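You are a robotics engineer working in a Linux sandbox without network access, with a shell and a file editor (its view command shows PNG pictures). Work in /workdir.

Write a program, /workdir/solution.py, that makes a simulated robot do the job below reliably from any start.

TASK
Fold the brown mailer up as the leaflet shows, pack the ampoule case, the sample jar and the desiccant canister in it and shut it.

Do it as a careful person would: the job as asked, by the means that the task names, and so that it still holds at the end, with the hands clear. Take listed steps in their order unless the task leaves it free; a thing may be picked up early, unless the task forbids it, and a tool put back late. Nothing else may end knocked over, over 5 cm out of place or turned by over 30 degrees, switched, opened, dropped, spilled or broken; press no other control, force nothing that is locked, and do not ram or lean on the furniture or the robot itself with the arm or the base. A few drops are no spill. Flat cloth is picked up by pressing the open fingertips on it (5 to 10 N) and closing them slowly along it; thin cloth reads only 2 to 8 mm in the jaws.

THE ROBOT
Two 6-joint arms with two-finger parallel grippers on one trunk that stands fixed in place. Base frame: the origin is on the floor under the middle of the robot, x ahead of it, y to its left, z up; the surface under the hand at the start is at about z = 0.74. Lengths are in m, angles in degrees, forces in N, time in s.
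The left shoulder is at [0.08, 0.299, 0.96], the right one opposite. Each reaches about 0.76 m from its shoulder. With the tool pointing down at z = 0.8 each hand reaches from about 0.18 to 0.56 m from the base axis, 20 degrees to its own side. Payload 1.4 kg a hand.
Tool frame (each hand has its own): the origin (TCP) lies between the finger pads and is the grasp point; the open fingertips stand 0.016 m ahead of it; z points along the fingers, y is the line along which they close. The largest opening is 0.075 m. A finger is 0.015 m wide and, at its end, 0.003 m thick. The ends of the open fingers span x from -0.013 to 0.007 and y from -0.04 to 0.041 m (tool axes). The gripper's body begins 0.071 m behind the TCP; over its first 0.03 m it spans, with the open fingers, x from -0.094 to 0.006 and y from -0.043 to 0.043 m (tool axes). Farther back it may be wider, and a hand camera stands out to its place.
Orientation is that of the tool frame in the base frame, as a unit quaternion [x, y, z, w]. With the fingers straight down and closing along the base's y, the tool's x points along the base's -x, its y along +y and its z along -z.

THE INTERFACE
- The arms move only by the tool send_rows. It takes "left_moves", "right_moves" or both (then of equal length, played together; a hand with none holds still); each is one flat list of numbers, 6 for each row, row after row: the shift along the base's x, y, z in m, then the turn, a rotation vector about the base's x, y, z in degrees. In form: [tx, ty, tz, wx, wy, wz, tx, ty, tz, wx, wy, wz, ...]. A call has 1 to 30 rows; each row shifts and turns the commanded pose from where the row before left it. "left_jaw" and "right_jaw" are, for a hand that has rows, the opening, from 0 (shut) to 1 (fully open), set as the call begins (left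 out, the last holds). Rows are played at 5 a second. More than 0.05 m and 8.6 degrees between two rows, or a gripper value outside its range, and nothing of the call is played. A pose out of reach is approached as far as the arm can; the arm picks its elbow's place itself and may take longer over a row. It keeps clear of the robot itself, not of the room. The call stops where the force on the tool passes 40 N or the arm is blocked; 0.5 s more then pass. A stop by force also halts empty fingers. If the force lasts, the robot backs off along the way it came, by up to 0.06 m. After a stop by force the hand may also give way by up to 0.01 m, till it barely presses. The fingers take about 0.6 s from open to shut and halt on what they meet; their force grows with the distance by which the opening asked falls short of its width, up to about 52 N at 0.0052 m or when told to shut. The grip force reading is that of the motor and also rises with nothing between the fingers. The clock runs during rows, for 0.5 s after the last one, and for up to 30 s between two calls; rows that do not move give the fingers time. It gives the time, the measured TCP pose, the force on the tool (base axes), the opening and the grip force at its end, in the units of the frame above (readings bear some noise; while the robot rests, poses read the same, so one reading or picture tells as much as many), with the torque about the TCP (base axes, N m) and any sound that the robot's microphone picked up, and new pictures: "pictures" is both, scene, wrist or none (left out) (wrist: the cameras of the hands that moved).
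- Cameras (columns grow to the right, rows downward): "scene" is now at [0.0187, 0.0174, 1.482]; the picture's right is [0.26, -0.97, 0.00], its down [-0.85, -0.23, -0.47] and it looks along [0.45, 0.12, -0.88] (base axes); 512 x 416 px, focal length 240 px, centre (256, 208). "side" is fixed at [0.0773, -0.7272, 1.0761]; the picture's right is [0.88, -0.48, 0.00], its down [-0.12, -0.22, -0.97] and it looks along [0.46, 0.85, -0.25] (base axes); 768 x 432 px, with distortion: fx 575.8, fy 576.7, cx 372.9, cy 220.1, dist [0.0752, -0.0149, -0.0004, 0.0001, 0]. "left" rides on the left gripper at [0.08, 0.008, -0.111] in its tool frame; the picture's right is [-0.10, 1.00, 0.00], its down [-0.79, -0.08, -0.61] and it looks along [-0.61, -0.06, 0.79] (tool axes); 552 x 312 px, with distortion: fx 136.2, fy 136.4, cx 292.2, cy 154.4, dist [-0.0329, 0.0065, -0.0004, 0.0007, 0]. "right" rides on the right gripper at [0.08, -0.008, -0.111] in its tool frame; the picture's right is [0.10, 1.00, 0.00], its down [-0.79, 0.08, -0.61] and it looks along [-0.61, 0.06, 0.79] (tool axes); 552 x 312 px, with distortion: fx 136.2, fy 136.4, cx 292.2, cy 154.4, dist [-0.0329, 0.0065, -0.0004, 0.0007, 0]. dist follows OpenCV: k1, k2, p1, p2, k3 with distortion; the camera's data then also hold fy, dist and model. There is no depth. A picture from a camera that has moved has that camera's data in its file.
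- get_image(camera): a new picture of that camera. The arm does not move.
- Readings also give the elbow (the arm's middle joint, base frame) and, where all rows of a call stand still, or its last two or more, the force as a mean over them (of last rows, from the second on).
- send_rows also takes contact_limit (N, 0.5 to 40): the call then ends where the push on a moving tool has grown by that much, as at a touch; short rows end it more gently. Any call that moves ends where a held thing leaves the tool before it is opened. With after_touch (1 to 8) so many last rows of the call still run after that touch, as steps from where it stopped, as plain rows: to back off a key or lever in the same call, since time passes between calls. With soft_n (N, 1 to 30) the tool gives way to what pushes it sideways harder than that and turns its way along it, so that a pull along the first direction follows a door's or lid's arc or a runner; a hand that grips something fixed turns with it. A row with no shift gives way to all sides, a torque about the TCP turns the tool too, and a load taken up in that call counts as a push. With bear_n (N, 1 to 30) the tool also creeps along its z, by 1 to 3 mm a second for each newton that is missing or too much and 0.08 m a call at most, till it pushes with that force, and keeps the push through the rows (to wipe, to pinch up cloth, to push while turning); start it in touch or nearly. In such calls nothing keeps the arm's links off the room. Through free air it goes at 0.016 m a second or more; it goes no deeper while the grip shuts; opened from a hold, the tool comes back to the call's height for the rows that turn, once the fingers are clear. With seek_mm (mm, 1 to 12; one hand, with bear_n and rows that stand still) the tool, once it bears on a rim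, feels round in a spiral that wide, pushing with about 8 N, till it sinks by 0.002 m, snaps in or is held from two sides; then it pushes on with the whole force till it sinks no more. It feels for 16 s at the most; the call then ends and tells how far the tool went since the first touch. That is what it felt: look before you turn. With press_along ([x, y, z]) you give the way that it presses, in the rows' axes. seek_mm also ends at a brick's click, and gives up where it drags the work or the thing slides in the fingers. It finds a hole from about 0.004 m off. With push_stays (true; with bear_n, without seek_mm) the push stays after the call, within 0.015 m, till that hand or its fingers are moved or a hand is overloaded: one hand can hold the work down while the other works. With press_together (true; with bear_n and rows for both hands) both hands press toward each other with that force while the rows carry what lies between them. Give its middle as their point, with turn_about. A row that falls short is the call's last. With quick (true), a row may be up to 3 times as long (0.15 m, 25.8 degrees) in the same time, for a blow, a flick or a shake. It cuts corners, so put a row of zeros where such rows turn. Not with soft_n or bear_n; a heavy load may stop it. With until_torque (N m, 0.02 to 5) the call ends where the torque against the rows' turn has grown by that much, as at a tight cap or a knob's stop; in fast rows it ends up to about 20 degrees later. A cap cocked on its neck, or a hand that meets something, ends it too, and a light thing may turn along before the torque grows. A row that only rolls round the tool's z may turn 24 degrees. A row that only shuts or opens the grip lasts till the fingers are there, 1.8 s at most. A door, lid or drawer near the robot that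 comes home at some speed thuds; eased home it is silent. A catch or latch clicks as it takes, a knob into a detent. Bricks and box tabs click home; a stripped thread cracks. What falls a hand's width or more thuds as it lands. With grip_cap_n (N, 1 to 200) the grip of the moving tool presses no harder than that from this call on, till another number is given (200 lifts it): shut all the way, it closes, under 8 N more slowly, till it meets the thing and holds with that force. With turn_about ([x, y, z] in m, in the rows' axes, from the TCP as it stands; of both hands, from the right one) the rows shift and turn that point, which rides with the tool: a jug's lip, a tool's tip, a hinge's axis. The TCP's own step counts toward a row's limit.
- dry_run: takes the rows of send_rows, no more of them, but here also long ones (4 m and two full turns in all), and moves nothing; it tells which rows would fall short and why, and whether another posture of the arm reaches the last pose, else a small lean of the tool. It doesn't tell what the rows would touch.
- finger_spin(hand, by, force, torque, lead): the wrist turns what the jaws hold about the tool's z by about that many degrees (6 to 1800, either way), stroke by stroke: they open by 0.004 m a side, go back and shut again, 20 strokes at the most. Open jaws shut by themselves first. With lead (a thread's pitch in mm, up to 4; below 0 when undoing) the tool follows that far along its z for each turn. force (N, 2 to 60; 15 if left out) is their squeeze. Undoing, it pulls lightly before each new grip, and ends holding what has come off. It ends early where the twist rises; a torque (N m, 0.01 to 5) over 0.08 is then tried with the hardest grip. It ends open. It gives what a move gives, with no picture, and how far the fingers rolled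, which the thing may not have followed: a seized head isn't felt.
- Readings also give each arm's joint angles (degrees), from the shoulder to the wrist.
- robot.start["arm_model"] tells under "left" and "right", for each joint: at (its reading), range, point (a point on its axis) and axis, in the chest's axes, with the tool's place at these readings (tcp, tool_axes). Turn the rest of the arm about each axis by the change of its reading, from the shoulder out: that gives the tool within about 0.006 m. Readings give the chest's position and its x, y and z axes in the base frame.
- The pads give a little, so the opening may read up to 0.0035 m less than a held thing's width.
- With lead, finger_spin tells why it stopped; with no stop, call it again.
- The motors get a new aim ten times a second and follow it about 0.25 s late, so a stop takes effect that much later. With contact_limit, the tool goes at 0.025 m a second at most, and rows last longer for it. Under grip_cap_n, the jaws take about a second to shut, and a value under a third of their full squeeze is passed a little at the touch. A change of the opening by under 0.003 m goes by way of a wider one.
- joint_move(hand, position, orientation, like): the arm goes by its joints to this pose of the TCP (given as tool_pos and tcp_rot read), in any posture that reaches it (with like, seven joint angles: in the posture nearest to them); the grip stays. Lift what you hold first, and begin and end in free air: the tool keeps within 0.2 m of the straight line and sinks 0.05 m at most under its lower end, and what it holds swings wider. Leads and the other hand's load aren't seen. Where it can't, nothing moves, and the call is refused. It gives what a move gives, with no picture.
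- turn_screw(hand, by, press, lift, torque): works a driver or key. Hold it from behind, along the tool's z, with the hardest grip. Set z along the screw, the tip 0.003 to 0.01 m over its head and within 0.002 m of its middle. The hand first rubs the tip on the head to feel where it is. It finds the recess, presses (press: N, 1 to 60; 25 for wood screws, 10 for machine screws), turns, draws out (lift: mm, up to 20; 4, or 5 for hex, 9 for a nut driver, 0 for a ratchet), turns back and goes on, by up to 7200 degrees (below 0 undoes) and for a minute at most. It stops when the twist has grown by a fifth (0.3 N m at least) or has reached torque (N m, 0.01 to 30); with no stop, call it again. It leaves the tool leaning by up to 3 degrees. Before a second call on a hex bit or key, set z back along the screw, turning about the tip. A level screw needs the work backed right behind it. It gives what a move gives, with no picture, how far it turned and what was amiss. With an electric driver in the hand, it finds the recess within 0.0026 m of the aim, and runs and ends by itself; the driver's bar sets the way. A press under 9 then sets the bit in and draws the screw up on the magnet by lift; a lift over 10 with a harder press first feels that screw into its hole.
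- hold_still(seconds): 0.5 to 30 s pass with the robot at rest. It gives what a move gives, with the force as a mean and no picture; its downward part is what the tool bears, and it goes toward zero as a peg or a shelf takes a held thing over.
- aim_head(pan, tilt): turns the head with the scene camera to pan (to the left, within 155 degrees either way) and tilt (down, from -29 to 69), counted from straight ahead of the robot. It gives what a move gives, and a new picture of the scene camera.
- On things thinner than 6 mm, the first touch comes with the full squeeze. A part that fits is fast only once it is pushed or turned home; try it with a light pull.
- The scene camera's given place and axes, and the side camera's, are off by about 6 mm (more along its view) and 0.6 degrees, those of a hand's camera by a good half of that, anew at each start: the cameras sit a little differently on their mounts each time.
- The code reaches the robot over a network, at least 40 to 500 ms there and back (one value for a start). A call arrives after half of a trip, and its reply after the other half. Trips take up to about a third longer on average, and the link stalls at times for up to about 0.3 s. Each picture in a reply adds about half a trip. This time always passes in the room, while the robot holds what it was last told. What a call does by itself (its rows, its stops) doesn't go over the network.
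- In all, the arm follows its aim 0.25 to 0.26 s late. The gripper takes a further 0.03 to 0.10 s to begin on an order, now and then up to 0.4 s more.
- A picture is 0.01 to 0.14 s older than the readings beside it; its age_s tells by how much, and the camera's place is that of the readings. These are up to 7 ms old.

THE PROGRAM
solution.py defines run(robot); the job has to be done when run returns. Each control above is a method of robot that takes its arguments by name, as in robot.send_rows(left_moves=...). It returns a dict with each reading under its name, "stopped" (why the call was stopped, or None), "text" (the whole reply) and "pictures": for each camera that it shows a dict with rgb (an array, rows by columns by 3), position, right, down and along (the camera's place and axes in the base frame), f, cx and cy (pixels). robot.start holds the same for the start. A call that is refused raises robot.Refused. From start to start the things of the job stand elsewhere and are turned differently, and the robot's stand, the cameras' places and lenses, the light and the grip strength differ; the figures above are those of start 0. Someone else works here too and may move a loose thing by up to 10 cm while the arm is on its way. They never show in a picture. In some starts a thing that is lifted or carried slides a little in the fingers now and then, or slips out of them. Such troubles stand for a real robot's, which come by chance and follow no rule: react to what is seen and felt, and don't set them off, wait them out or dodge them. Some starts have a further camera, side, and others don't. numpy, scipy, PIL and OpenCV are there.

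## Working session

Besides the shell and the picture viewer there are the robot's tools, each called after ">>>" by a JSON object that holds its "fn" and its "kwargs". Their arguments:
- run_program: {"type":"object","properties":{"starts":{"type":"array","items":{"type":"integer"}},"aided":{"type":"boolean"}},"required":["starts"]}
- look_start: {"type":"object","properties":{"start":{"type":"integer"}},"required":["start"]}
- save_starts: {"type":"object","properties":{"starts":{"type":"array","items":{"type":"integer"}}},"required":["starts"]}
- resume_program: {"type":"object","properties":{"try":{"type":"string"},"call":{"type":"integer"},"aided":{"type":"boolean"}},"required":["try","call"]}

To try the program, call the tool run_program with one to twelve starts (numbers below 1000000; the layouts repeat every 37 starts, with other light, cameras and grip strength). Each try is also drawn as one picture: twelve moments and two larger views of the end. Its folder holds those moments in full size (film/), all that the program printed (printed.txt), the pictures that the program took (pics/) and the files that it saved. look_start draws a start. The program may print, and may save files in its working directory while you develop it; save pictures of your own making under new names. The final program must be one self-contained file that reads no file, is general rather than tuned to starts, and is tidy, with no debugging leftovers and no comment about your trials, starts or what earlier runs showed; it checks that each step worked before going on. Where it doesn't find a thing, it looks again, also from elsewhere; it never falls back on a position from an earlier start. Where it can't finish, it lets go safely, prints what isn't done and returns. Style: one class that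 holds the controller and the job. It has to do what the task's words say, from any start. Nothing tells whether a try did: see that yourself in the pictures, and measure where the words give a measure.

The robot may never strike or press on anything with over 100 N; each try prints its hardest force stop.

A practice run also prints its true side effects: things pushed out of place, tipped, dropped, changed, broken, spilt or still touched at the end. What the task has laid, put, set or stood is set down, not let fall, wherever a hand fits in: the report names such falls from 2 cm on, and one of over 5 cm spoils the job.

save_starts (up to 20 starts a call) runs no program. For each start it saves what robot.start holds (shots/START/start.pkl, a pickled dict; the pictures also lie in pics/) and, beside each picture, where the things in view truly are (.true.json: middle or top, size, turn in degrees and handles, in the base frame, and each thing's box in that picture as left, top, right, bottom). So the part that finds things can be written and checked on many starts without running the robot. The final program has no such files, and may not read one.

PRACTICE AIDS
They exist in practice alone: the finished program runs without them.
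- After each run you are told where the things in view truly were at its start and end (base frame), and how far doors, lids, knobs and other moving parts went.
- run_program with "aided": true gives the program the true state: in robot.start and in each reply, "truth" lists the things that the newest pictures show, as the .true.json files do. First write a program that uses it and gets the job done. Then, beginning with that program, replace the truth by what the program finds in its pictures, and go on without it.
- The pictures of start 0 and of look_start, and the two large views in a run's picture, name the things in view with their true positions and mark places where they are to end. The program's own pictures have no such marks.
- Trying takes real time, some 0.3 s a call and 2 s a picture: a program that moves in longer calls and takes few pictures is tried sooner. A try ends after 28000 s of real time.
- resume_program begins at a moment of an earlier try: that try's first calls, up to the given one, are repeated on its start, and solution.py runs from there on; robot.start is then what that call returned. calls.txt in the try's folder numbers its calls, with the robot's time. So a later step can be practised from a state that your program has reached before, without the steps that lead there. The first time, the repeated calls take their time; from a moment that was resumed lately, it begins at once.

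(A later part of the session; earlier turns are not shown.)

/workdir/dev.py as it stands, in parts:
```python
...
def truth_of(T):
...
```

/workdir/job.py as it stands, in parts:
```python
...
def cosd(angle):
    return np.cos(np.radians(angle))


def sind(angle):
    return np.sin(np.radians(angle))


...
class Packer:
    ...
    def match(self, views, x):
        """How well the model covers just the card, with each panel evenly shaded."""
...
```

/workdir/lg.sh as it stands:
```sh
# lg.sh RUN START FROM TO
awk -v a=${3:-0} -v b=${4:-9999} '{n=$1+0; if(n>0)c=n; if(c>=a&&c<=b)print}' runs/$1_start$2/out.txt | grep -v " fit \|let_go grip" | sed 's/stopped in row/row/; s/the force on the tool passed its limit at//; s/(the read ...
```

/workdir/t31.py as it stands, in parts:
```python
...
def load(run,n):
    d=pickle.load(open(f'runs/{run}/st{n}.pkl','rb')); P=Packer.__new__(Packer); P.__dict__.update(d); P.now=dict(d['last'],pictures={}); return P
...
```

```bash
cd /workdir; grep -n "^--\|^==\|!!" runs/077_start48/out.txt | cut -c1-120 | sed -n 8,40p; grep -n "^--\|^==\|!!" runs/077_start50/out.txt | cut -c1-120 | tail -22
```

```text
59:== stage 3 call 42 t=115
60:-- the front wall call 42 t=115 cpu=27
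73:-- the front wall call 55 t=150 cpu=31
86:-- the back wall call 71 t=193 cpu=35
104:== stage 4 call 93 t=258
105:-- turning the mailer call 93 t=258 cpu=39
111:== stage 5 call 101 t=283
112:-- the right ears call 101 t=283 cpu=41
136:-- the left ears call 129 t=341 cpu=46
158:-- the right side call 155 t=398 cpu=51
176:-- the left side call 177 t=444 cpu=54
195:-- locking the right side call 199 t=489 cpu=57
218:-- locking the right side call 226 t=552 cpu=62
236:-- locking the right side call 248 t=608 cpu=67
253:-- locking the left side call 270 t=666 cpu=71
278:== stage 6 call 300 t=728
279:-- packing the ampoule case call 300 t=728 cpu=76
292:-- packing the desiccant canister call 312 t=758 cpu=79
295:!! Setback with packing the desiccant canister: stopped in row 16 (left hand): the arm was blocked; the commanded po
301:-- packing the desiccant canister call 322 t=772 cpu=80
305:!! Setback with packing the desiccant canister: stopped in row 20 (left hand): the arm was blocked (hand on somethin
311:-- packing the desiccant canister call 334 t=789 cpu=81
315:!! Setback with packing the desiccant canister: stopped in row 19 (left hand): the arm was blocked; the commanded po
321:-- packing the desiccant canister call 346 t=805 cpu=81
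325:!! Setback with packing the desiccant canister: stopped in row 20 (left hand): the arm was blocked; the commanded po
331:-- packing the desiccant canister call 358 t=822 cpu=82
335:!! Setback with packing the desiccant canister: stopped in row 20 (left hand): the arm was blocked; the commanded po
341:!! Gave up: could not manage packing the desiccant canister. Not done: packing the things, folding the wings, shutti
70:-- laying out the blank call 51 t=140 cpu=33
75:-- laying out the blank call 56 t=154 cpu=35
81:== stage 3 call 62 t=169
82:-- the front wall call 62 t=169 cpu=37
99:!! Setback with the front wall: the fingers slip off the end of the lid
105:-- the front wall call 86 t=220 cpu=43
118:-- the front wall call 99 t=259 cpu=47
131:-- the back wall call 115 t=303 cpu=52
150:== stage 4 call 139 t=381
151:-- turning the mailer call 139 t=381 cpu=58
158:== stage 5 call 147 t=410
159:-- the right ears call 147 t=410 cpu=61
181:-- the left ears call 172 t=467 cpu=66
202:-- the right side call 197 t=526 cpu=70
213:!! Setback with the right side: stopped in row 1 (left hand): the force on the tool passed its limit at 40 N (the re
222:-- the right side call 222 t=564 cpu=72
240:-- the left side call 244 t=611 cpu=75
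260:-- locking the right side call 266 t=658 cpu=78
282:-- locking the right side call 292 t=722 cpu=83
302:-- locking the right side call 314 t=780 cpu=89
321:-- locking the right side call 336 t=840 cpu=94
339:!! Gave up: could not manage locking the right side. Not done: folding in the ears and locking the sides, packing th
```

```bash
cd /workdir; F='s/ jar=[^ ]*//; s/ can=[^ ]*//; s/ cas=[^ ]*//'; W=190 sh lg.sh 077 48 199 299 | sed "$F"; echo; W=190 sh lg.sh 077 50 266 360 | sed "$F"
```

```text
199 SEE 431,64,-94 err 5,1,0 Lout=26(26) front=88(90) back=89(89) s:276/283/326 l:156/157/306 r:168/181/301 2.3s 
-- locking the right side call 199 t=489 cpu=57
201 hold_floor L -42,-2,12 e0,-2,-1 F0,0,1 
202 hold_floor L -43,-1,7 e-1,-1,1 F0,0,-16 
204 roll_side R 99,1,98 e-1,1,1 F-1,0,0 Rbe=89 Rfe=89 Rinn=5 Rout=84 Rrim=6 M=426,62,-94/0
205 roll_side R 101,1,94 e-4,1,4 F-1,0,-1 g19 Rbe=90 Rfe=90 Rout=90 Rrim=5
206 roll_side R 109,-1,88 e-3,-1,3 F-2,1,-2 g38 Rout=89
207 roll_side R 113,-1,83 e-4,-1,2 F-1,0,-1 g56 Rout=90 Rrim=6
208 roll_side R 70,-2,43 e2,-2,-5 F-2,0,-2 g56 Rinn=10 Rrim=90
209 roll_side R 72,-1,26 e1,-1,-1 F-1,0,-3 g49 Rinn=26 Rrim=99
211 roll_side R 78,0,21 e1,0,2 F0,0,-3 g37 Rinn=44
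213 squeeze_side R 80,2,15 e-1,2,4 F0,0,-2 g36 Rinn=51 M=427,62,-94/0
214 squeeze_side R 81,2,9 e-1,2,2 F0,-1,0 g36 Rinn=54
215 squeeze_side grip 14.3 Rinn=104 Rrim=70
216 squeeze_side grip 8.4 Rinn=110
217 squeeze_side grip 8.4 
218 squeeze_side R 93,-1,6 e3,-1,2 F3,0,-22 g8 
219 squeeze_side R 91,0,8 e1,0,2 F-1,1,-2 g8 
220 squeeze_side grip 30.3 Rinn=109 Rrim=69
222 leave_floor L -40,-6,95 e2,-2,0 F0,0,-1 
224 lock_side/press R 89,-1,63 e-1,-1,0 F0,0,-23 Rinn=108 Rrim=70
225 lock_side/release R 91,-2,87 e1,-2,-6 F0,1,1 Rinn=109
226 look_at_side/stand_by L -169,-12,128 e0,-2,-2 F0,0,1 R 179,11,127 e2,0,-3 F0,0,1 Lout=25
226 SEE 432,63,-93 err 5,1,1 Rout=89(90) Rrim=83(70) Rinn=92(109) front=89(90) back=90(89) s:318/334/371 l:252/258/372 r:156/177/304 3.8s 
-- locking the right side call 226 t=552 cpu=62
228 hold_floor L -43,-3,11 e-1,-3,-2 F0,0,1 
229 hold_floor L -43,-1,7 e-1,-1,1 F0,0,-16 Rrim=69
231 roll_side R 67,0,62 e2,0,1 F-5,1,-1 g75 Rinn=65 Rrim=59
232 roll_side R 74,-3,40 e6,-3,-7 F-2,0,-1 g56 Rfe=89 Rout=80 Rrim=58
233 roll_side R 73,-4,22 e2,-4,-5 F0,0,-1 g50 Rinn=79 Rout=84 Rrim=55
235 roll_side R 79,-4,14 e3,-4,-5 F1,0,0 g37 Rbe=89 Rinn=88 Rout=88 Rrim=65
237 squeeze_side R 82,-1,12 e0,-1,1 F0,0,-1 g36 Rinn=86 Rrim=68
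238 squeeze_side grip 8.8 Rbe=90 Rfe=90 Rinn=111 Rout=90 Rrim=69 M=427,61,-94/0
239 squeeze_side grip 8.8 
240 squeeze_side R 92,-3,8 e3,-3,4 F3,1,-24 g9 
241 squeeze_side R 91,-3,10 e1,-3,2 F0,1,-2 g9 
242 squeeze_side grip 30.5 Rfe=89 Rinn=92 Rout=89 Rrim=71 M=428,61,-94/0
243 roll_side/release R 89,-3,76 e-1,-3,-2 F1,1,0 g30 Rbe=89 Rinn=63 Rout=52 Rrim=55
244 leave_floor L -41,-5,94 e1,-1,-1 F0,1,-1 
246 lock_side/press R 90,-3,61 e0,-3,-2 F1,0,-21 Rfe=88 Rinn=64 Rout=51 Rrim=56 M=427,61,-94/1
247 lock_side/release R 92,-2,89 e2,-2,-4 F0,0,1 M=428,61,-94/0
248 SEE 433,62,-94 err 5,1,0 Rout=52(51) Rrim=52(56) Rinn=55(64) front=89(90) back=90(89) s:270/284/323 l:242/245/353 r:137/167/285 4.2s 
-- locking the right side call 248 t=608 cpu=67
250 hold_floor L -44,-4,11 e-2,-4,-2 F0,0,1 
251 hold_floor L -43,-2,7 e-1,-2,1 F0,0,-16 
253 roll_side R 68,2,60 e2,2,0 F-4,0,0 g75 Rbe=91 Rfe=90 Rinn=63 Rout=90 Rrim=55
254 roll_side R 74,-3,38 e6,-3,-9 F-1,-1,0 g56 Rfe=89 Rout=79 Rrim=56
255 roll_side R 73,-4,21 e2,-4,-6 F0,0,-1 g49 Rbe=89 Rinn=79 Rout=84 Rrim=55
257 roll_side R 79,-3,14 e3,-3,-5 F0,0,-1 g38 Rinn=88 Rout=87 Rrim=62
259 squeeze_side R 81,-1,11 e-1,-1,0 F0,0,-1 g36 Rinn=86 Rout=88 Rrim=66
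260 squeeze_side grip 8.9 Rbe=90 Rfe=90 Rinn=110 Rout=90 Rrim=70 M=428,60,-94/0
261 squeeze_side grip 8.9 
262 squeeze_side R 93,-4,7 e3,-4,3 F2,1,-24 g9 Rinn=109 Rrim=71
263 squeeze_side R 91,-3,11 e1,-3,4 F-1,1,-3 g9 Rinn=108 Rrim=72
264 squeeze_side grip 30.0 Rinn=103 Rrim=76
266 leave_floor L -42,-4,94 e0,0,-1 F0,0,0 M=429,60,-94/0
268    heard: click, click
268 lock_side/press R 88,-2,62 e-2,-2,-1 F1,0,-22 Rinn=99 Rrim=80
270 SEE 434,62,-94 err 5,2,0 Rout=89(90) Rrim=90(80) Rinn=97(99) s:333/352/394 l:243/259/371 r:172/195/321 3.3s 
-- locking the left side call 270 t=666 cpu=71
272 hold_floor R 42,0,13 e0,0,0 F0,0,0 
273 hold_floor R 41,-1,6 e-1,-1,0 F1,0,-15 
275 roll_side L -100,-2,95 e0,-2,-2 F1,0,1 Linn=5 Lout=83 Lrim=6
276 roll_side L -102,-1,91 e2,-1,1 F1,0,0 g19 Lout=88 Lrim=5
277 roll_side L -109,-2,83 e3,-2,-1 F1,-1,0 g38 Lfe=90 Linn=4 Lout=89
278 roll_side L -113,-2,80 e3,-2,-1 F0,-1,0 g56 Linn=5 Lout=90
279 roll_side L -68,-5,41 e1,-5,-7 F1,0,-1 g56 Linn=9 Lrim=92
280 roll_side L -69,-4,25 e1,-4,-2 F0,1,-3 g50 Linn=26 Lrim=99
282 roll_side L -75,-3,17 e1,-3,-2 F-1,0,-1 g38 Linn=46
284 squeeze_side L -79,-1,11 e3,-1,0 F-1,0,0 g36 Linn=53
285 squeeze_side grip 18.4 Linn=94 Lrim=75
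286 squeeze_side grip 8.6 Linn=110 Lrim=70
287 squeeze_side grip 9.1 
288 STOP squeeze_side row 8 (left hand):  40 N 
288    heard: click, click
289 squeeze_side R 39,0,6 e-3,0,0 F1,0,-15 Linn=95 Lrim=85 M=429,61,-94/0
290 squeeze_side L -92,-3,5 e-2,-3,1 F-3,0,-22 g9 
290 squeeze_side L -92,-3,5 e-2,-3,1 F-3,0,-22 g9 
291 squeeze_side L -89,-1,4 e1,-1,-1 F0,0,0 g9 
292 squeeze_side grip 29.9 
294 leave_floor R 49,-10,86 e7,-6,-9 F0,0,2 
295 look_at_side/stand_by L -172,-13,127 e-2,-2,-3 F0,0,2 g30 R 183,7,123 e5,-4,-7 F0,-2,4 
297 settle l 0,0,0 r 0,0,0 

266 close_sides/stand_by L -170,-11,128 e0,-1,-2 F0,0,1 g24 R 177,10,130 e0,-1,0 F0,0,-1 front=91
266 SEE 432,57,-91 err -3,0,0 Lout=26(26) front=90(91) back=90(90) s:279/300/327 l:193/199/351 r:230/245/352 1.5s 
-- locking the right side call 266 t=658 cpu=78
267 hold_floor/fly L -41,-2,71 e1,-2,1 F0,0,0 front=90
268 hold_floor L -42,-3,12 e0,-3,-1 F0,0,1 
269 hold_floor L -43,-2,6 e-1,-2,0 F0,0,-15 
271 roll_side R 99,1,97 e-2,1,-1 F-1,0,1 Rbe=89 Rfe=89 Rinn=5 Rout=84 Rrim=6
272 roll_side R 101,1,93 e-3,1,3 F0,0,0 g19 Rbe=90 Rfe=90 Rout=89
273 roll_side R 109,0,86 e-3,0,2 F-1,0,-1 g38 Rfe=89 Rrim=5
274 roll_side R 113,0,83 e-3,0,2 F-1,0,-1 g56 Rfe=90 Rout=90 Rrim=6
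275 roll_side R 69,-2,45 e0,-2,-3 F-1,0,-2 g56 Rinn=10 Rrim=87
276 roll_side R 70,-1,27 e-1,-1,-1 F0,0,-2 g50 Rinn=25 Rrim=99
278 roll_side R 77,-1,20 e1,-1,1 F0,1,-3 g35 Rinn=46
280 squeeze_side R 80,1,15 e-2,1,4 F0,0,-1 g37 Lbe=87 Rinn=51
281 squeeze_side R 79,2,10 e-3,2,3 F1,0,-1 g37 Rinn=52
282 squeeze_side grip 8.8 Rinn=111 Rrim=69
283 squeeze_side grip 8.6 
284 squeeze_side R 91,1,7 e1,1,3 F3,0,-23 g9 Rinn=109 Rrim=71
285 squeeze_side R 89,1,10 e0,1,3 F0,0,-1 g9 Rrim=72
286 squeeze_side grip 29.7 Rrim=70
288 leave_floor L -40,-6,97 e2,-2,2 F0,1,-1 M=436,56,-91/0
290 lock_side/press R 88,-2,60 e-2,-2,-3 F1,-1,-21 Rinn=108
292 look_at_side/stand_by L -169,-4,129 e1,-1,-1 F0,0,0 R 172,1,126 e0,-1,-4 F0,0,1 front=91 Lout=25
292 SEE 433,55,-91 err -3,-1,0 Rout=90(90) Rrim=83(70) Rinn=92(108) front=90(91) back=90(90) s:324/348/376 l:216/248/373 r:186/243/350 4.2s 
-- locking the right side call 292 t=722 cpu=83
293 hold_floor/fly L -42,-1,73 e0,-1,3 F0,0,-1 front=90
294 hold_floor L -42,-2,14 e0,-2,1 F0,0,0 
295 hold_floor L -42,-2,6 e0,-2,0 F0,0,-15 Rinn=109
297 roll_side R 66,-4,60 e0,-4,-1 F-4,1,-1 g75 Rbe=91 Rinn=64 Rrim=58
298 roll_side R 74,-6,37 e5,-6,-10 F-1,-1,0 g56 Rfe=89 Rinn=63 Rout=77 Rrim=57
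299 roll_side R 71,-5,26 e1,-5,-2 F0,0,-2 g49 Rinn=83 Rout=84 Rrim=50
301 roll_side R 81,-4,14 e4,-4,-5 F0,0,0 g42 Rbe=90 Rout=88 Rrim=69
303 squeeze_side R 82,-3,9 e0,-3,-2 F1,0,0 g36 Rinn=86 Rrim=70
304 squeeze_side grip 8.5 Rfe=90 Rinn=112 Rout=90 Rrim=68
305 squeeze_side grip 8.5 
306 squeeze_side R 90,-4,7 e0,-4,3 F3,1,-23 g8 Rinn=111 Rrim=69
307 squeeze_side R 90,-3,9 e0,-3,3 F0,1,-2 g8 
308 squeeze_side grip 29.5 Rfe=89 Rinn=94 Rout=89 Rrim=70
309 roll_side/release R 89,-5,75 e-1,-5,-2 F1,0,1 g29 Rbe=89 Rfe=88 Rinn=63 Rout=52 Rrim=54
310 leave_floor L -40,-5,97 e2,-1,2 F0,1,-1 
312 lock_side/press R 98,-5,57 e8,-5,-6 F0,-1,-21 Rfe=87 Rinn=64 Rout=51 Rrim=56 M=436,55,-91/7
313 lock_side/release R 90,-2,90 e0,-2,-3 F0,0,1 Rbe=88 M=436,56,-91/0
314 look_at_side/stand_by L -171,-3,130 e-1,-1,0 F0,0,0 R 172,0,126 e0,-2,-4 F0,0,1 back=89 front=91
314 SEE 434,56,-91 err -2,0,0 Rout=51(51) Rrim=57(56) Rinn=58(64) front=91(91) back=89(89) s:272/298/327 l:210/240/357 r:178/221/331 4.8s 
-- locking the right side call 314 t=780 cpu=89
315 hold_floor/fly L -42,-1,72 e0,-1,2 F0,0,0 back=90 front=90
316 hold_floor L -42,-1,14 e0,-1,1 F0,0,0 
317 hold_floor L -42,-2,6 e0,-2,0 F0,0,-15 
319 roll_side R 67,-1,60 e2,-1,0 F-3,0,0 g75 Rbe=91 Rfe=90 Rinn=63 Rout=90 Rrim=55
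320 roll_side R 74,-4,39 e6,-4,-8 F-2,0,-1 g56 Rfe=89 Rout=78
321 roll_side R 72,-4,24 e1,-4,-4 F0,0,-1 g50 Rbe=90 Rinn=80 Rout=84 Rrim=53
323 roll_side R 79,-5,13 e3,-5,-6 F1,0,1 g37 Rbe=89 Rinn=88 Rout=88 Rrim=64
325 squeeze_side R 80,-2,12 e-2,-2,1 F0,0,-1 g36 Rinn=85 Rrim=67
326 squeeze_side grip 8.7 Rbe=90 Rfe=90 Rinn=112 Rout=90 Rrim=68
327 squeeze_side grip 8.7 
328 squeeze_side R 92,-5,5 e2,-5,1 F3,1,-22 g9 Rinn=111 Rrim=69
329 squeeze_side R 90,-4,9 e1,-4,5 F-1,2,-3 g9 Rinn=110 Rrim=70
330 squeeze_side grip 29.3 Rinn=109 Rrim=69
332 leave_floor L -41,-6,95 e1,-2,0 F0,1,-1 Rrim=70 M=437,55,-91/0
334 lock_side/press R 89,-3,60 e-1,-3,-3 F1,0,-21 Rinn=108
335 lock_side/release R 91,-4,89 e1,-4,-4 F0,0,1 Rinn=109
336 look_at_side/stand_by L -170,-4,130 e0,-1,0 F0,0,0 R 174,1,127 e3,-2,-3 F0,0,1 back=89
336 SEE 435,55,-91 err -2,0,0 Rout=90(90) Rrim=83(70) Rinn=92(109) front=90(90) back=90(89) s:326/350/376 l:208/245/372 r:185/230/340 4.3s 
-- locking the right side call 336 t=840 cpu=94
337 hold_floor/fly L -42,-1,71 e0,-1,1 F0,0,0 back=90
338 hold_floor L -42,-2,14 e0,-2,1 F0,0,0 
339 hold_floor L -42,-2,6 e0,-2,0 F0,0,-14 
341 roll_side R 66,-3,61 e1,-3,0 F-5,2,-1 g75 Rbe=91 Rinn=66 Rrim=58
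342 roll_side R 74,-6,38 e5,-6,-10 F-2,0,0 g56 Rfe=89 Rinn=64 Rout=77 Rrim=56
343 roll_side R 72,-4,23 e1,-4,-5 F0,0,-1 g50 Rbe=89 Rinn=88 Rout=83 Rrim=45
345 roll_side R 79,-4,14 e2,-4,-5 F1,0,0 g37 Rout=88 Rrim=65
347 squeeze_side R 82,-3,11 e1,-3,0 F0,0,0 g36 Rinn=87 Rrim=69
348 squeeze_side grip 8.6 Rbe=90 Rfe=90 Rinn=110 Rout=90 Rrim=70
349 squeeze_side grip 8.6 back=89
350 squeeze_side R 90,-3,7 e0,-3,3 F3,1,-23 g8 Rinn=109 Rrim=71
351 squeeze_side R 88,-4,9 e-1,-4,2 F0,1,-2 g8 
352 squeeze_side grip 29.6 Rrim=70
354 leave_floor L -39,-6,94 e3,-2,-1 F-1,0,1 M=438,55,-91/0
356 lock_side/press R 89,-1,61 e-1,-1,-2 F1,0,-22 Rinn=108
357 lock_side/release R 90,-4,90 e0,-4,-3 F0,0,1 Rinn=109
358 SEE 436,54,-91 err -2,-1,0 Rout=90(90) Rrim=83(70) Rinn=92(109) front=89(90) back=90(89) s:322/348/377 l:193/212/340 r:186/221/326 2.4s 
!! Gave up: could not manage locking the right side. Not done: folding in the ears and locking the sides, packing the things, folding the wings, shutting the lid.
359 let_go L -171,-2,129 e0,0,0 F0,0,0 
```

```bash
cd /workdir; cat > t33.py <<'E'
import pickle,sys,glob,re
from dev import *
for run in sorted(glob.glob('runs/077_start*')):
    L=pickle.load(open(run+'/log.pkl','rb')); T={n:(k,r) for n,name,k,r in L}
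    rows=[]; A={}
    tags={}
    for l in open(run+'/out.txt'):
        m=re.match(r'(\d+) (squeeze_side|lock_side/press|lock_side/release) (\w+)',l)
        if m:
            if m[3] in 'LR': h={'L':'left','R':'right'}[m[3]] if m[2]!='squeeze_side' or 'g' in l.split('F')[-1].split('=')[0] else h
            tags[int(m[1])]=(h,m[2][0]+m[3][0] if m[2]=='squeeze_side' else m[2][10:13])
    out=[];last=None
    for n in sorted(T):
        k,r=T[n]
        if r.get('truth'): A.update(truth_of(r['truth'])[1])
        if n in tags:
            h,t=tags[n]; o,ri,i=(A.get(h+' '+p,0) for p in('outer','rim','inner'))
            if i<80 and t[0]=='s': last=None; continue
            u=93.3+58*cosd(o)+6.7*cosd(o+ri)+58.5*cosd(o+ri+i); z=1.5+58*sind(o)+6.7*sind(o+ri)+58.5*sind(o+ri+i)
            if last is None: out.append('\n %s %s %d:'%(run[-2:],h[0],n))
            last=n; out.append('%s %.1f,%.1f%s'%(t,u,z,'*'*(r.get('heard') or '').count('click')))
    print(*out,end='')
E
python t33.py
```

```text
 39 r 217: sg 87.0,3.3 sg 87.1,3.3 sR 87.1,2.1** sR 87.1,2.1 sg 85.9,2.1 
 39 l 241: sg 87.1,3.4 sg 87.1,3.4 sL 87.2,3.3 sL 87.2,3.2 sg 85.9,2.6 pre 85.8,2.2** rel 87.0,1.4
 41 r 238: sg 87.1,3.3 sg 87.0,3.3 sR 87.0,2.1** sR 87.0,2.2 sg 85.9,2.2 
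 41 l 261: sg 87.0,3.4 sg 87.1,3.4 sL 87.1,3.0 sL 87.1,2.9 sg 85.9,2.6 pre 85.9,2.2**
 43 r 235: sg 87.1,3.3 sg 87.1,3.3 sR 87.2,3.3 sR 87.1,3.3 sg 85.9,2.6 pre 85.9,2.2** 
 43 l 260: sg 87.0,3.3 sg 87.0,3.3 sR 87.1,1.9 sL 87.1,1.9 sL 87.1,1.9 sg 85.8,1.9
 44 r 234: sg 77.9,3.6 sg 87.1,3.2 sg 87.1,3.2 sR 87.1,1.9** sR 87.1,1.9 sg 85.8,2.0 
 44 l 259: sg 87.1,3.3 sg 87.1,3.3 sL 87.1,3.1 sL 87.1,3.1 sg 85.9,2.6 pre 85.9,2.2** rel 85.8,1.7
 45 r 224: sg 87.1,3.3 sg 87.1,3.3 sR 87.1,2.1** sR 87.1,2.1 sg 85.9,2.1 
 45 l 246: sg 87.1,3.4 sg 87.0,3.4 sR 87.1,1.9 sL 87.1,1.9 sL 87.1,1.9 sg 85.9,1.9
 46 r 230: sg 87.1,3.3 sg 87.1,3.3 sR 87.2,3.1 sR 87.1,3.1 sg 85.9,2.6 pre 87.1,1.3** 
 46 l 257: sg 87.1,3.3 sg 87.1,3.3 sL 87.2,2.9 sL 87.1,2.7 sg 85.9,2.5 pre 87.1,1.8** rel 85.9,1.9
 47 r 226: sg 87.0,3.4 sg 87.1,3.4 sR 87.2,3.2 sR 87.0,3.1 sg 85.9,2.6 pre 85.9,2.2** 
 47 l 253: sg 87.1,3.3 sg 87.1,3.3 sL 87.2,3.1 sL 87.1,3.1 sg 85.9,2.6 pre 85.9,2.2** rel 85.9,2.2
 48 r 215: sg 80.8,3.6 sg 87.1,3.3 sg 87.1,3.3 sR 87.1,3.3 sR 87.1,3.3 sg 85.7,3.4 pre 85.6,3.3 rel 85.5,3.4 sR 61.1,11.2 sg 87.1,3.3 sg 87.1,3.3 sR 87.2,3.4 sR 87.1,3.4 sg 70.4,6.2 pre 70.0,61.8 rel 70.1,62.0 sR 60.4,11.9 sg 87.1,3.2 sg 87.1,3.2 sR 87.1,3.1 sR 87.1,3.1 sg 85.8,2.7 pre 85.9,2.2** 
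 48 l 285: sg 75.7,3.7 sg 87.1,3.3 sg 87.0,3.3 sR 87.0,1.6 sL 87.1,1.6 sL 87.1,1.6 sg 86.5,1.6
 50 r 282: sg 87.0,3.4 sg 87.0,3.4 sR 87.2,3.2 sR 87.1,3.1 sg 85.4,3.4 pre 85.3,3.3 sR 62.9,9.8 sg 87.1,3.5 sg 87.1,3.5 sR 87.2,3.4 sR 87.1,3.4 sg 70.7,6.2 pre 70.2,61.8 rel 70.3,61.8 sR 60.2,11.9 sg 87.1,3.4 sg 87.1,3.4 sR 87.1,3.4 sR 87.1,3.3 sg 85.4,3.4 pre 85.4,3.3 rel 85.3,3.4 sR 63.5,9.6 sg 87.1,3.3 sg 87.1,3.3 sR 87.2,3.2 sR 87.2,3.2 sg 85.4,3.4 pre 85.3,3.3 rel 85.3,3.4
 51 r 224: sg 87.0,3.3 sg 87.0,3.3 sR 87.2,2.0** sR 87.1,2.0 sg 85.9,2.1 
 51 l 248: sg 87.0,3.4 sg 87.0,3.4 sL 87.2,3.2 sL 87.1,3.1 sg 85.9,2.6 pre 85.9,2.1**
```

```bash
cd /workdir; F='s/ jar=[^ ]*//; s/ can=[^ ]*//; s/ cas=[^ ]*//'; grep -h "SEE.*wing\|SEE.*Lwin" runs/077_start*/out.txt | cut -c1-150 | sed "$F" | awk '{print $1,$3,$6,$7,$8}' | paste - - | column -t | head -30; n=$(grep -n "stage 7" runs/077_start43/out.txt | cut -d: -f1); tail -n +$n runs/077_start43/out.txt | cut -c1-170 | sed "$F" | head -50
```

```text
== stage 7 call 311 t=731
-- creasing the wings call 311 t=731 cpu=80
313 crease_wings L -105,102,97 e1,-2,-3 F0,0,0 g44 R 107,104,99 e1,0,-1 F-1,1,0 g44 
314 crease_wings L -103,97,107 e-1,0,-2 F1,1,-1 g2 R 102,97,111 e-1,1,2 F0,0,-1 g2 Lwin=24 lid=-49 Rwin=23 M=443,61,-92/0
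315 crease_wings/pinch grip 2.4 1.9 
316 crease_wings L -96,93,114 e0,2,-1 F-1,-1,0 g2 R 71,91,123 e-3,2,5 F0,0,0 g2 back=90 Lwin=51 lid=-48 Rwin=108 M=446,62,-92/0 can
317 crease_wings L -74,87,117 e0,-2,-1 F0,0,-1 g2 R 97,91,117 e1,0,2 F-1,2,-1 g2 Lwin=110 lid=-50 Rwin=49 M=442,61,-92/0
318 crease_wings L -98,90,115 e-3,0,-1 F0,0,1 g2 R 93,91,119 e-1,0,3 F-1,2,-3 g2 back=89 Lwin=57 lid=-49 Rwin=53 M=443,62,-92/0 can
319 crease_wings grip 29.9 29.8
320 crease_wings L -120,65,139 e0,-2,-3 F0,-1,1 g30 R 120,68,140 e1,1,-2 F0,0,0 g30 
321 SEE 438,61,-92 err -5,-1,0 Lwin=-1(57) Rwin=61(53) lid=-51 s:269/296/361 l:135/144/354 r:124/148/348 2.4s 
-- creasing the wings call 321 t=760 cpu=84
323 crease_wings L -105,105,94 e1,-1,-4 F0,0,0 g44 R 105,105,98 e-1,-1,1 F0,0,1 g44 
324 crease_wings L -102,97,102 e0,-2,-5 F0,0,0 R 102,100,104 e0,1,-3 F0,0,0 
325 crease_wings/pinch grip 0.0 0.3 
!! Setback with creasing the wings: the fingers did not meet the card
326 let_go L -102,95,98 e0,-2,-4 F0,-1,0 
327 let_go grip 0.0 
329 let_go R 103,102,105 e1,2,1 F0,0,0 
330 let_go grip 0.3 
332 SEE 439,61,-92 err -4,-1,0 Lwin=-1(57) Rwin=43(53) lid=-53 s:275/306/361 l:147/166/354 r:142/153/348 2.3s 
-- creasing the wings call 332 t=779 cpu=87
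334 crease_wings L -105,106,93 e1,-2,-3 F0,0,0 g44 R 105,108,96 e-1,0,1 F0,0,1 g44 
335 crease_wings L -101,98,101 e1,-3,-4 F0,0,0 R 103,102,103 e1,1,-2 F0,-1,0 
336 crease_wings/pinch grip 0.1 0.0 
!! Setback with creasing the wings: the fingers did not meet the card
337 let_go L -99,96,97 e2,-2,-4 F-1,-1,0 
338 let_go grip 0.1 
340 let_go R 103,102,102 e1,0,-1 F0,-1,-1 
341 let_go grip 0.0 
343 SEE 439,61,-92 err -4,-1,0 Lwin=16(57) Rwin=43(53) lid=-50 s:278/307/361 l:156/175/355 r:162/176/346 2.5s 
!! Gave up: could not manage creasing the wings. Not done: folding the wings, shutting the lid.
344 let_go L -170,-5,125 e0,0,-2 F0,-1,2 
345 let_go grip 0.1 
347 let_go R 172,5,128 e-1,1,-1 F0,-1,1 
348 let_go grip 0.0 
END call 350 t=813 cpu=90 bash: column: command not found
```

```bash
cd /workdir; cat t32.py; cat t29.py | head -40; ls runs | tr '\n' ' ' | cut -c1-3000 | tail -c 900; ls shots | wc -l
```

```text
from dev import *
D=pickle.load(open('runs/077_start51/data.pkl','rb'))
d=[d for d in D if d['kind']=='find' and d['n']==292][0]
P,pics=revive(d); p=pics[0]
grid=cells(d['near'][:2],(60,60),1.5); tone=P.from_above(p,grid,11)
print(P.spot(p,d['name'],grid), d['C'][d['name']])
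np.set_printoptions(precision=2,linewidth=250)
for k in range(3): print(tone[40,24:58:2,k])
print(tone[24:58:2,40,1]); print(np.isfinite(tone[...,0]).mean())
im=np.nan_to_num(tone*(150,150,100)+128).clip(0,255).astype(np.uint8); cv2.imwrite('v/a.png',cv2.resize(im[...,::-1],None,fx=5,fy=5,interpolation=0))
import glob
for f in sorted(glob.glob('runs/077_start*/out.txt')):
    print(f[10:17],' | '.join(' '.join(w for w in l.split()[2:] if w[0] in 'slr' and w[1] in '-0123456789' or w=='NOT') for l in open(f) if ' find canister' in l)[:230])
from mock import *
import inspect,textwrap
def variant(name,*subs):
    src=textwrap.dedent(inspect.getsource(getattr(Packer,name)))
    for a,b in subs: assert a in src,a; src=src.replace(a,b)
    d={}; exec(src,vars(job),d); return d[name]
P=Mock(); P.verbose=False; P.skip=3; startB(P,(430,20,-90))
Bs=[(415,55,-90),(446,-40,-94),(475,-35,-86),(470,55,-90),(455,110,-90),(430,20,-96),(440,20,-84)]
def run(f,state,hold=True,h='r'):
    out=[]
    for B in Bs:
        P.x[BOX]=B; P.expect({'front':90,'back':90,'lid':-46,'tuck':0,**{f'{h} {p}':a for h in HANDS for p,a in(('outer',90),('rim',82),('inner',98),('front ear',90),('back ear',90),('wing',99))},**state})
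        P.aim={h:(a[0],FREE) for h,a in P.aim.items()}; P.stand_by(); P.hold_rim('left') if hold else 0; P.worst={}; f(P); w={k:v[0] for k,v in P.worst.items()}
        out.append('%d/%d/%d'%(w[h+'reach'],w[h+'lim'],min(w['cmd'],w[h+'plate'])))
    return ' '.join(out)
if __name__=='__main__':
  for pitch in (10,20,28):
    for v in (238,226): print('lower',pitch,v,run(variant('lower_lid',('attitude(90, 10,',f'attitude(90, {pitch},'),('(58, 238)',f'(58, {v})')),{}))
  for pitch in (32,40,48): print('tuck',pitch,run(variant('tuck_in',('attitude(180, 32)',f'attitude(180, {pitch})')),{'back':84,'lid':20,'tuck':51}))
  for st in ({'lid':50},{'lid':56,'tuck':50,'back':85}): print('fold',run(variant('fold_tuck'),st))
36 036_start36 037_start36 038_start36 039_start36 040_start36 041_start36 042_start36 043_start36 044_start36 045_start36 046_start36 047_start36 048_start36 049_start36 050_start36 051_start36 052_start36 053_start36 054_start36 055_start36 056_start36 057_start36 058_start36 059_start36 060_start36 061_start12 061_start13 061_start16 061_start2 061_start21 061_start23 061_start32 061_start6 062_start0 062_start12 062_start16 062_start6 063_start0 063_start23 063_start32 063_start6 064_start0 064_start12 064_start16 064_start23 064_start3 064_start32 065_start23 066_start0 066_start12 066_start16 066_start23 066_start3 066_start32 067_start32 068_start12 069_start0 070_start12 071_start0 072_start0 073_start0 074_start32 075_start0 076_start0 077_start38 077_start39 077_start41 077_start42 077_start43 077_start44 077_start45 077_start46 077_start47 077_start48 077_start50 077_start51 
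37
```

```bash
cd /workdir; grep -H "SEE.*Lwin" runs/077_start*/out.txt | awk '{print substr($1,15,2),$6,$7,$8}' | paste - - - | head -30; python t32.py; grep -h "pinch_wing grip" runs/077_start*/out.txt | awk '{print $4,$5}' | tr '\n' ';'
```

```text
39 Lwin=-1(55) Rwin=67(56) lid=-53	39 Lwin=53(55) Rwin=57(56) lid=-51	39 Lwin=104(99) Rwin=60(56) lid=-51
39 Lwin=102(99) Rwin=104(99) lid=-50	41 Lwin=53(55) Rwin=61(56) lid=-45	41 Lwin=104(99) Rwin=44(59) lid=-43
41 Lwin=96(98) Rwin=104(99) lid=-47	43 Lwin=-1(57) Rwin=61(53) lid=-51	43 Lwin=-1(57) Rwin=43(53) lid=-53
43 Lwin=16(57) Rwin=43(53) lid=-50	44 Lwin=57(55) Rwin=61(55) lid=-46	44 Lwin=104(99) Rwin=58(55) lid=-41
44 Lwin=101(99) Rwin=104(99) lid=-42	45 Lwin=57(56) Rwin=61(54) lid=-45	45 Lwin=104(98) Rwin=60(54) lid=-43
45 Lwin=102(98) Rwin=104(98) lid=-44	46 Lwin=57(56) Rwin=68(55) lid=-48	46 Lwin=104(98) Rwin=54(54) lid=-47
46 Lwin=97(98) Rwin=104(99) lid=-47	47 Lwin=53(55) Rwin=62(55) lid=-56	47 Lwin=97(99) Rwin=60(55) lid=-53
47 Lwin=102(98) Rwin=104(98) lid=-52		
(np.float32(0.14958206), array([277.1, 315.6,   0. ])) [283. 317.   8.   1.   0.]
[0.01 0.1  0.3  0.38 0.36 0.32 0.33 0.34 0.35 0.42 0.49 0.58 0.63 0.42 0.14 0.05 0.06]
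[-0.04 -0.    0.09  0.09  0.05  0.01  0.02  0.04  0.05  0.13  0.26  0.55  0.93  0.43  0.12  0.06  0.03]
[ 0.1   0.06  0.11  0.28  0.28  0.21  0.21  0.19  0.06  0.08  0.02 -0.24 -0.77 -0.94 -0.81 -0.58 -0.45]
[-0.05 -0.    0.64  0.48  0.21  0.07  0.02  0.01  0.05  0.09  0.13  0.19  0.2   0.01 -0.01 -0.01 -0.02]
1.0
tart38/ s0.99
tart39/ s0.94 | l1.14 | l1.04 | s0.93 l1.13 r-0.12 | l1.13 | l1.06 | s0.71 l1.15 r1.05
tart41/ s0.90 | l0.94 | l0.52 NOT | s0.79 l1.12 r-0.12 | l1.13 | l1.06 | s0.76 l1.12 r1.04
tart42/ s0.68 | s-0.12 l0.96 r-0.12
tart43/ s1.00 | l1.16 | l1.09 | s0.94 l1.16 r-0.12 | l1.15 | l1.13 | s0.70 l1.17 r0.94
tart44/ s0.86 | l1.13 | l1.11 | s0.54 l1.17 r1.02
tart45/ s0.68 | s0.53 l1.08 r-0.12 | l1.09 | l1.01 | s0.68 l1.14 r0.97 | l1.14 | l1.07 | s0.67 l1.17 r1.06
tart46/ s0.93 | l1.08 | l0.94 | s0.94 l1.09 r0.92 | l1.08 | l0.95 | s0.96 l1.08 r0.91 | l1.14 | l1.06 | s0.15 l1.15 r0.76
tart47/ s0.91 | l1.07 | l0.86 | s0.91 l1.10 r0.93 | l1.09 | l0.78 | s0.47 l1.18 r1.03
tart48/ s1.04 | s1.01 l1.09 r-0.12 | s1.02 l1.10 r-0.12 | s1.01 l1.10 r-0.12 | s1.02 l1.10 r-0.12 | s1.02 l1.10 r-0.12
tart50/ s0.76 | l1.12 | l1.07 | s0.75 l1.15 r0.54
tart51/ s0.97 | l0.14 NOT | s0.76 l0.06 r-0.12 | l0.14 NOT | s0.82 l0.05 r-0.12 | l0.15 NOT | s0.75 l0.03 r-0.12 | l0.15 NOT | s0.80 l0.04 r-0.12 | l0.15 NOT | s0.82 l0.04 r-0.12
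9.6 Lwin=172;10.5 lid=-49;7.3 Lwin=172;10.2 lid=-43;10.2 Lwin=172;11.2 lid=-41;8.3 Lwin=172;11.2 lid=-43;8.5 Lwin=172;10.2 lid=-47;11.1 Lwin=172;10.9 lid=-50;
```

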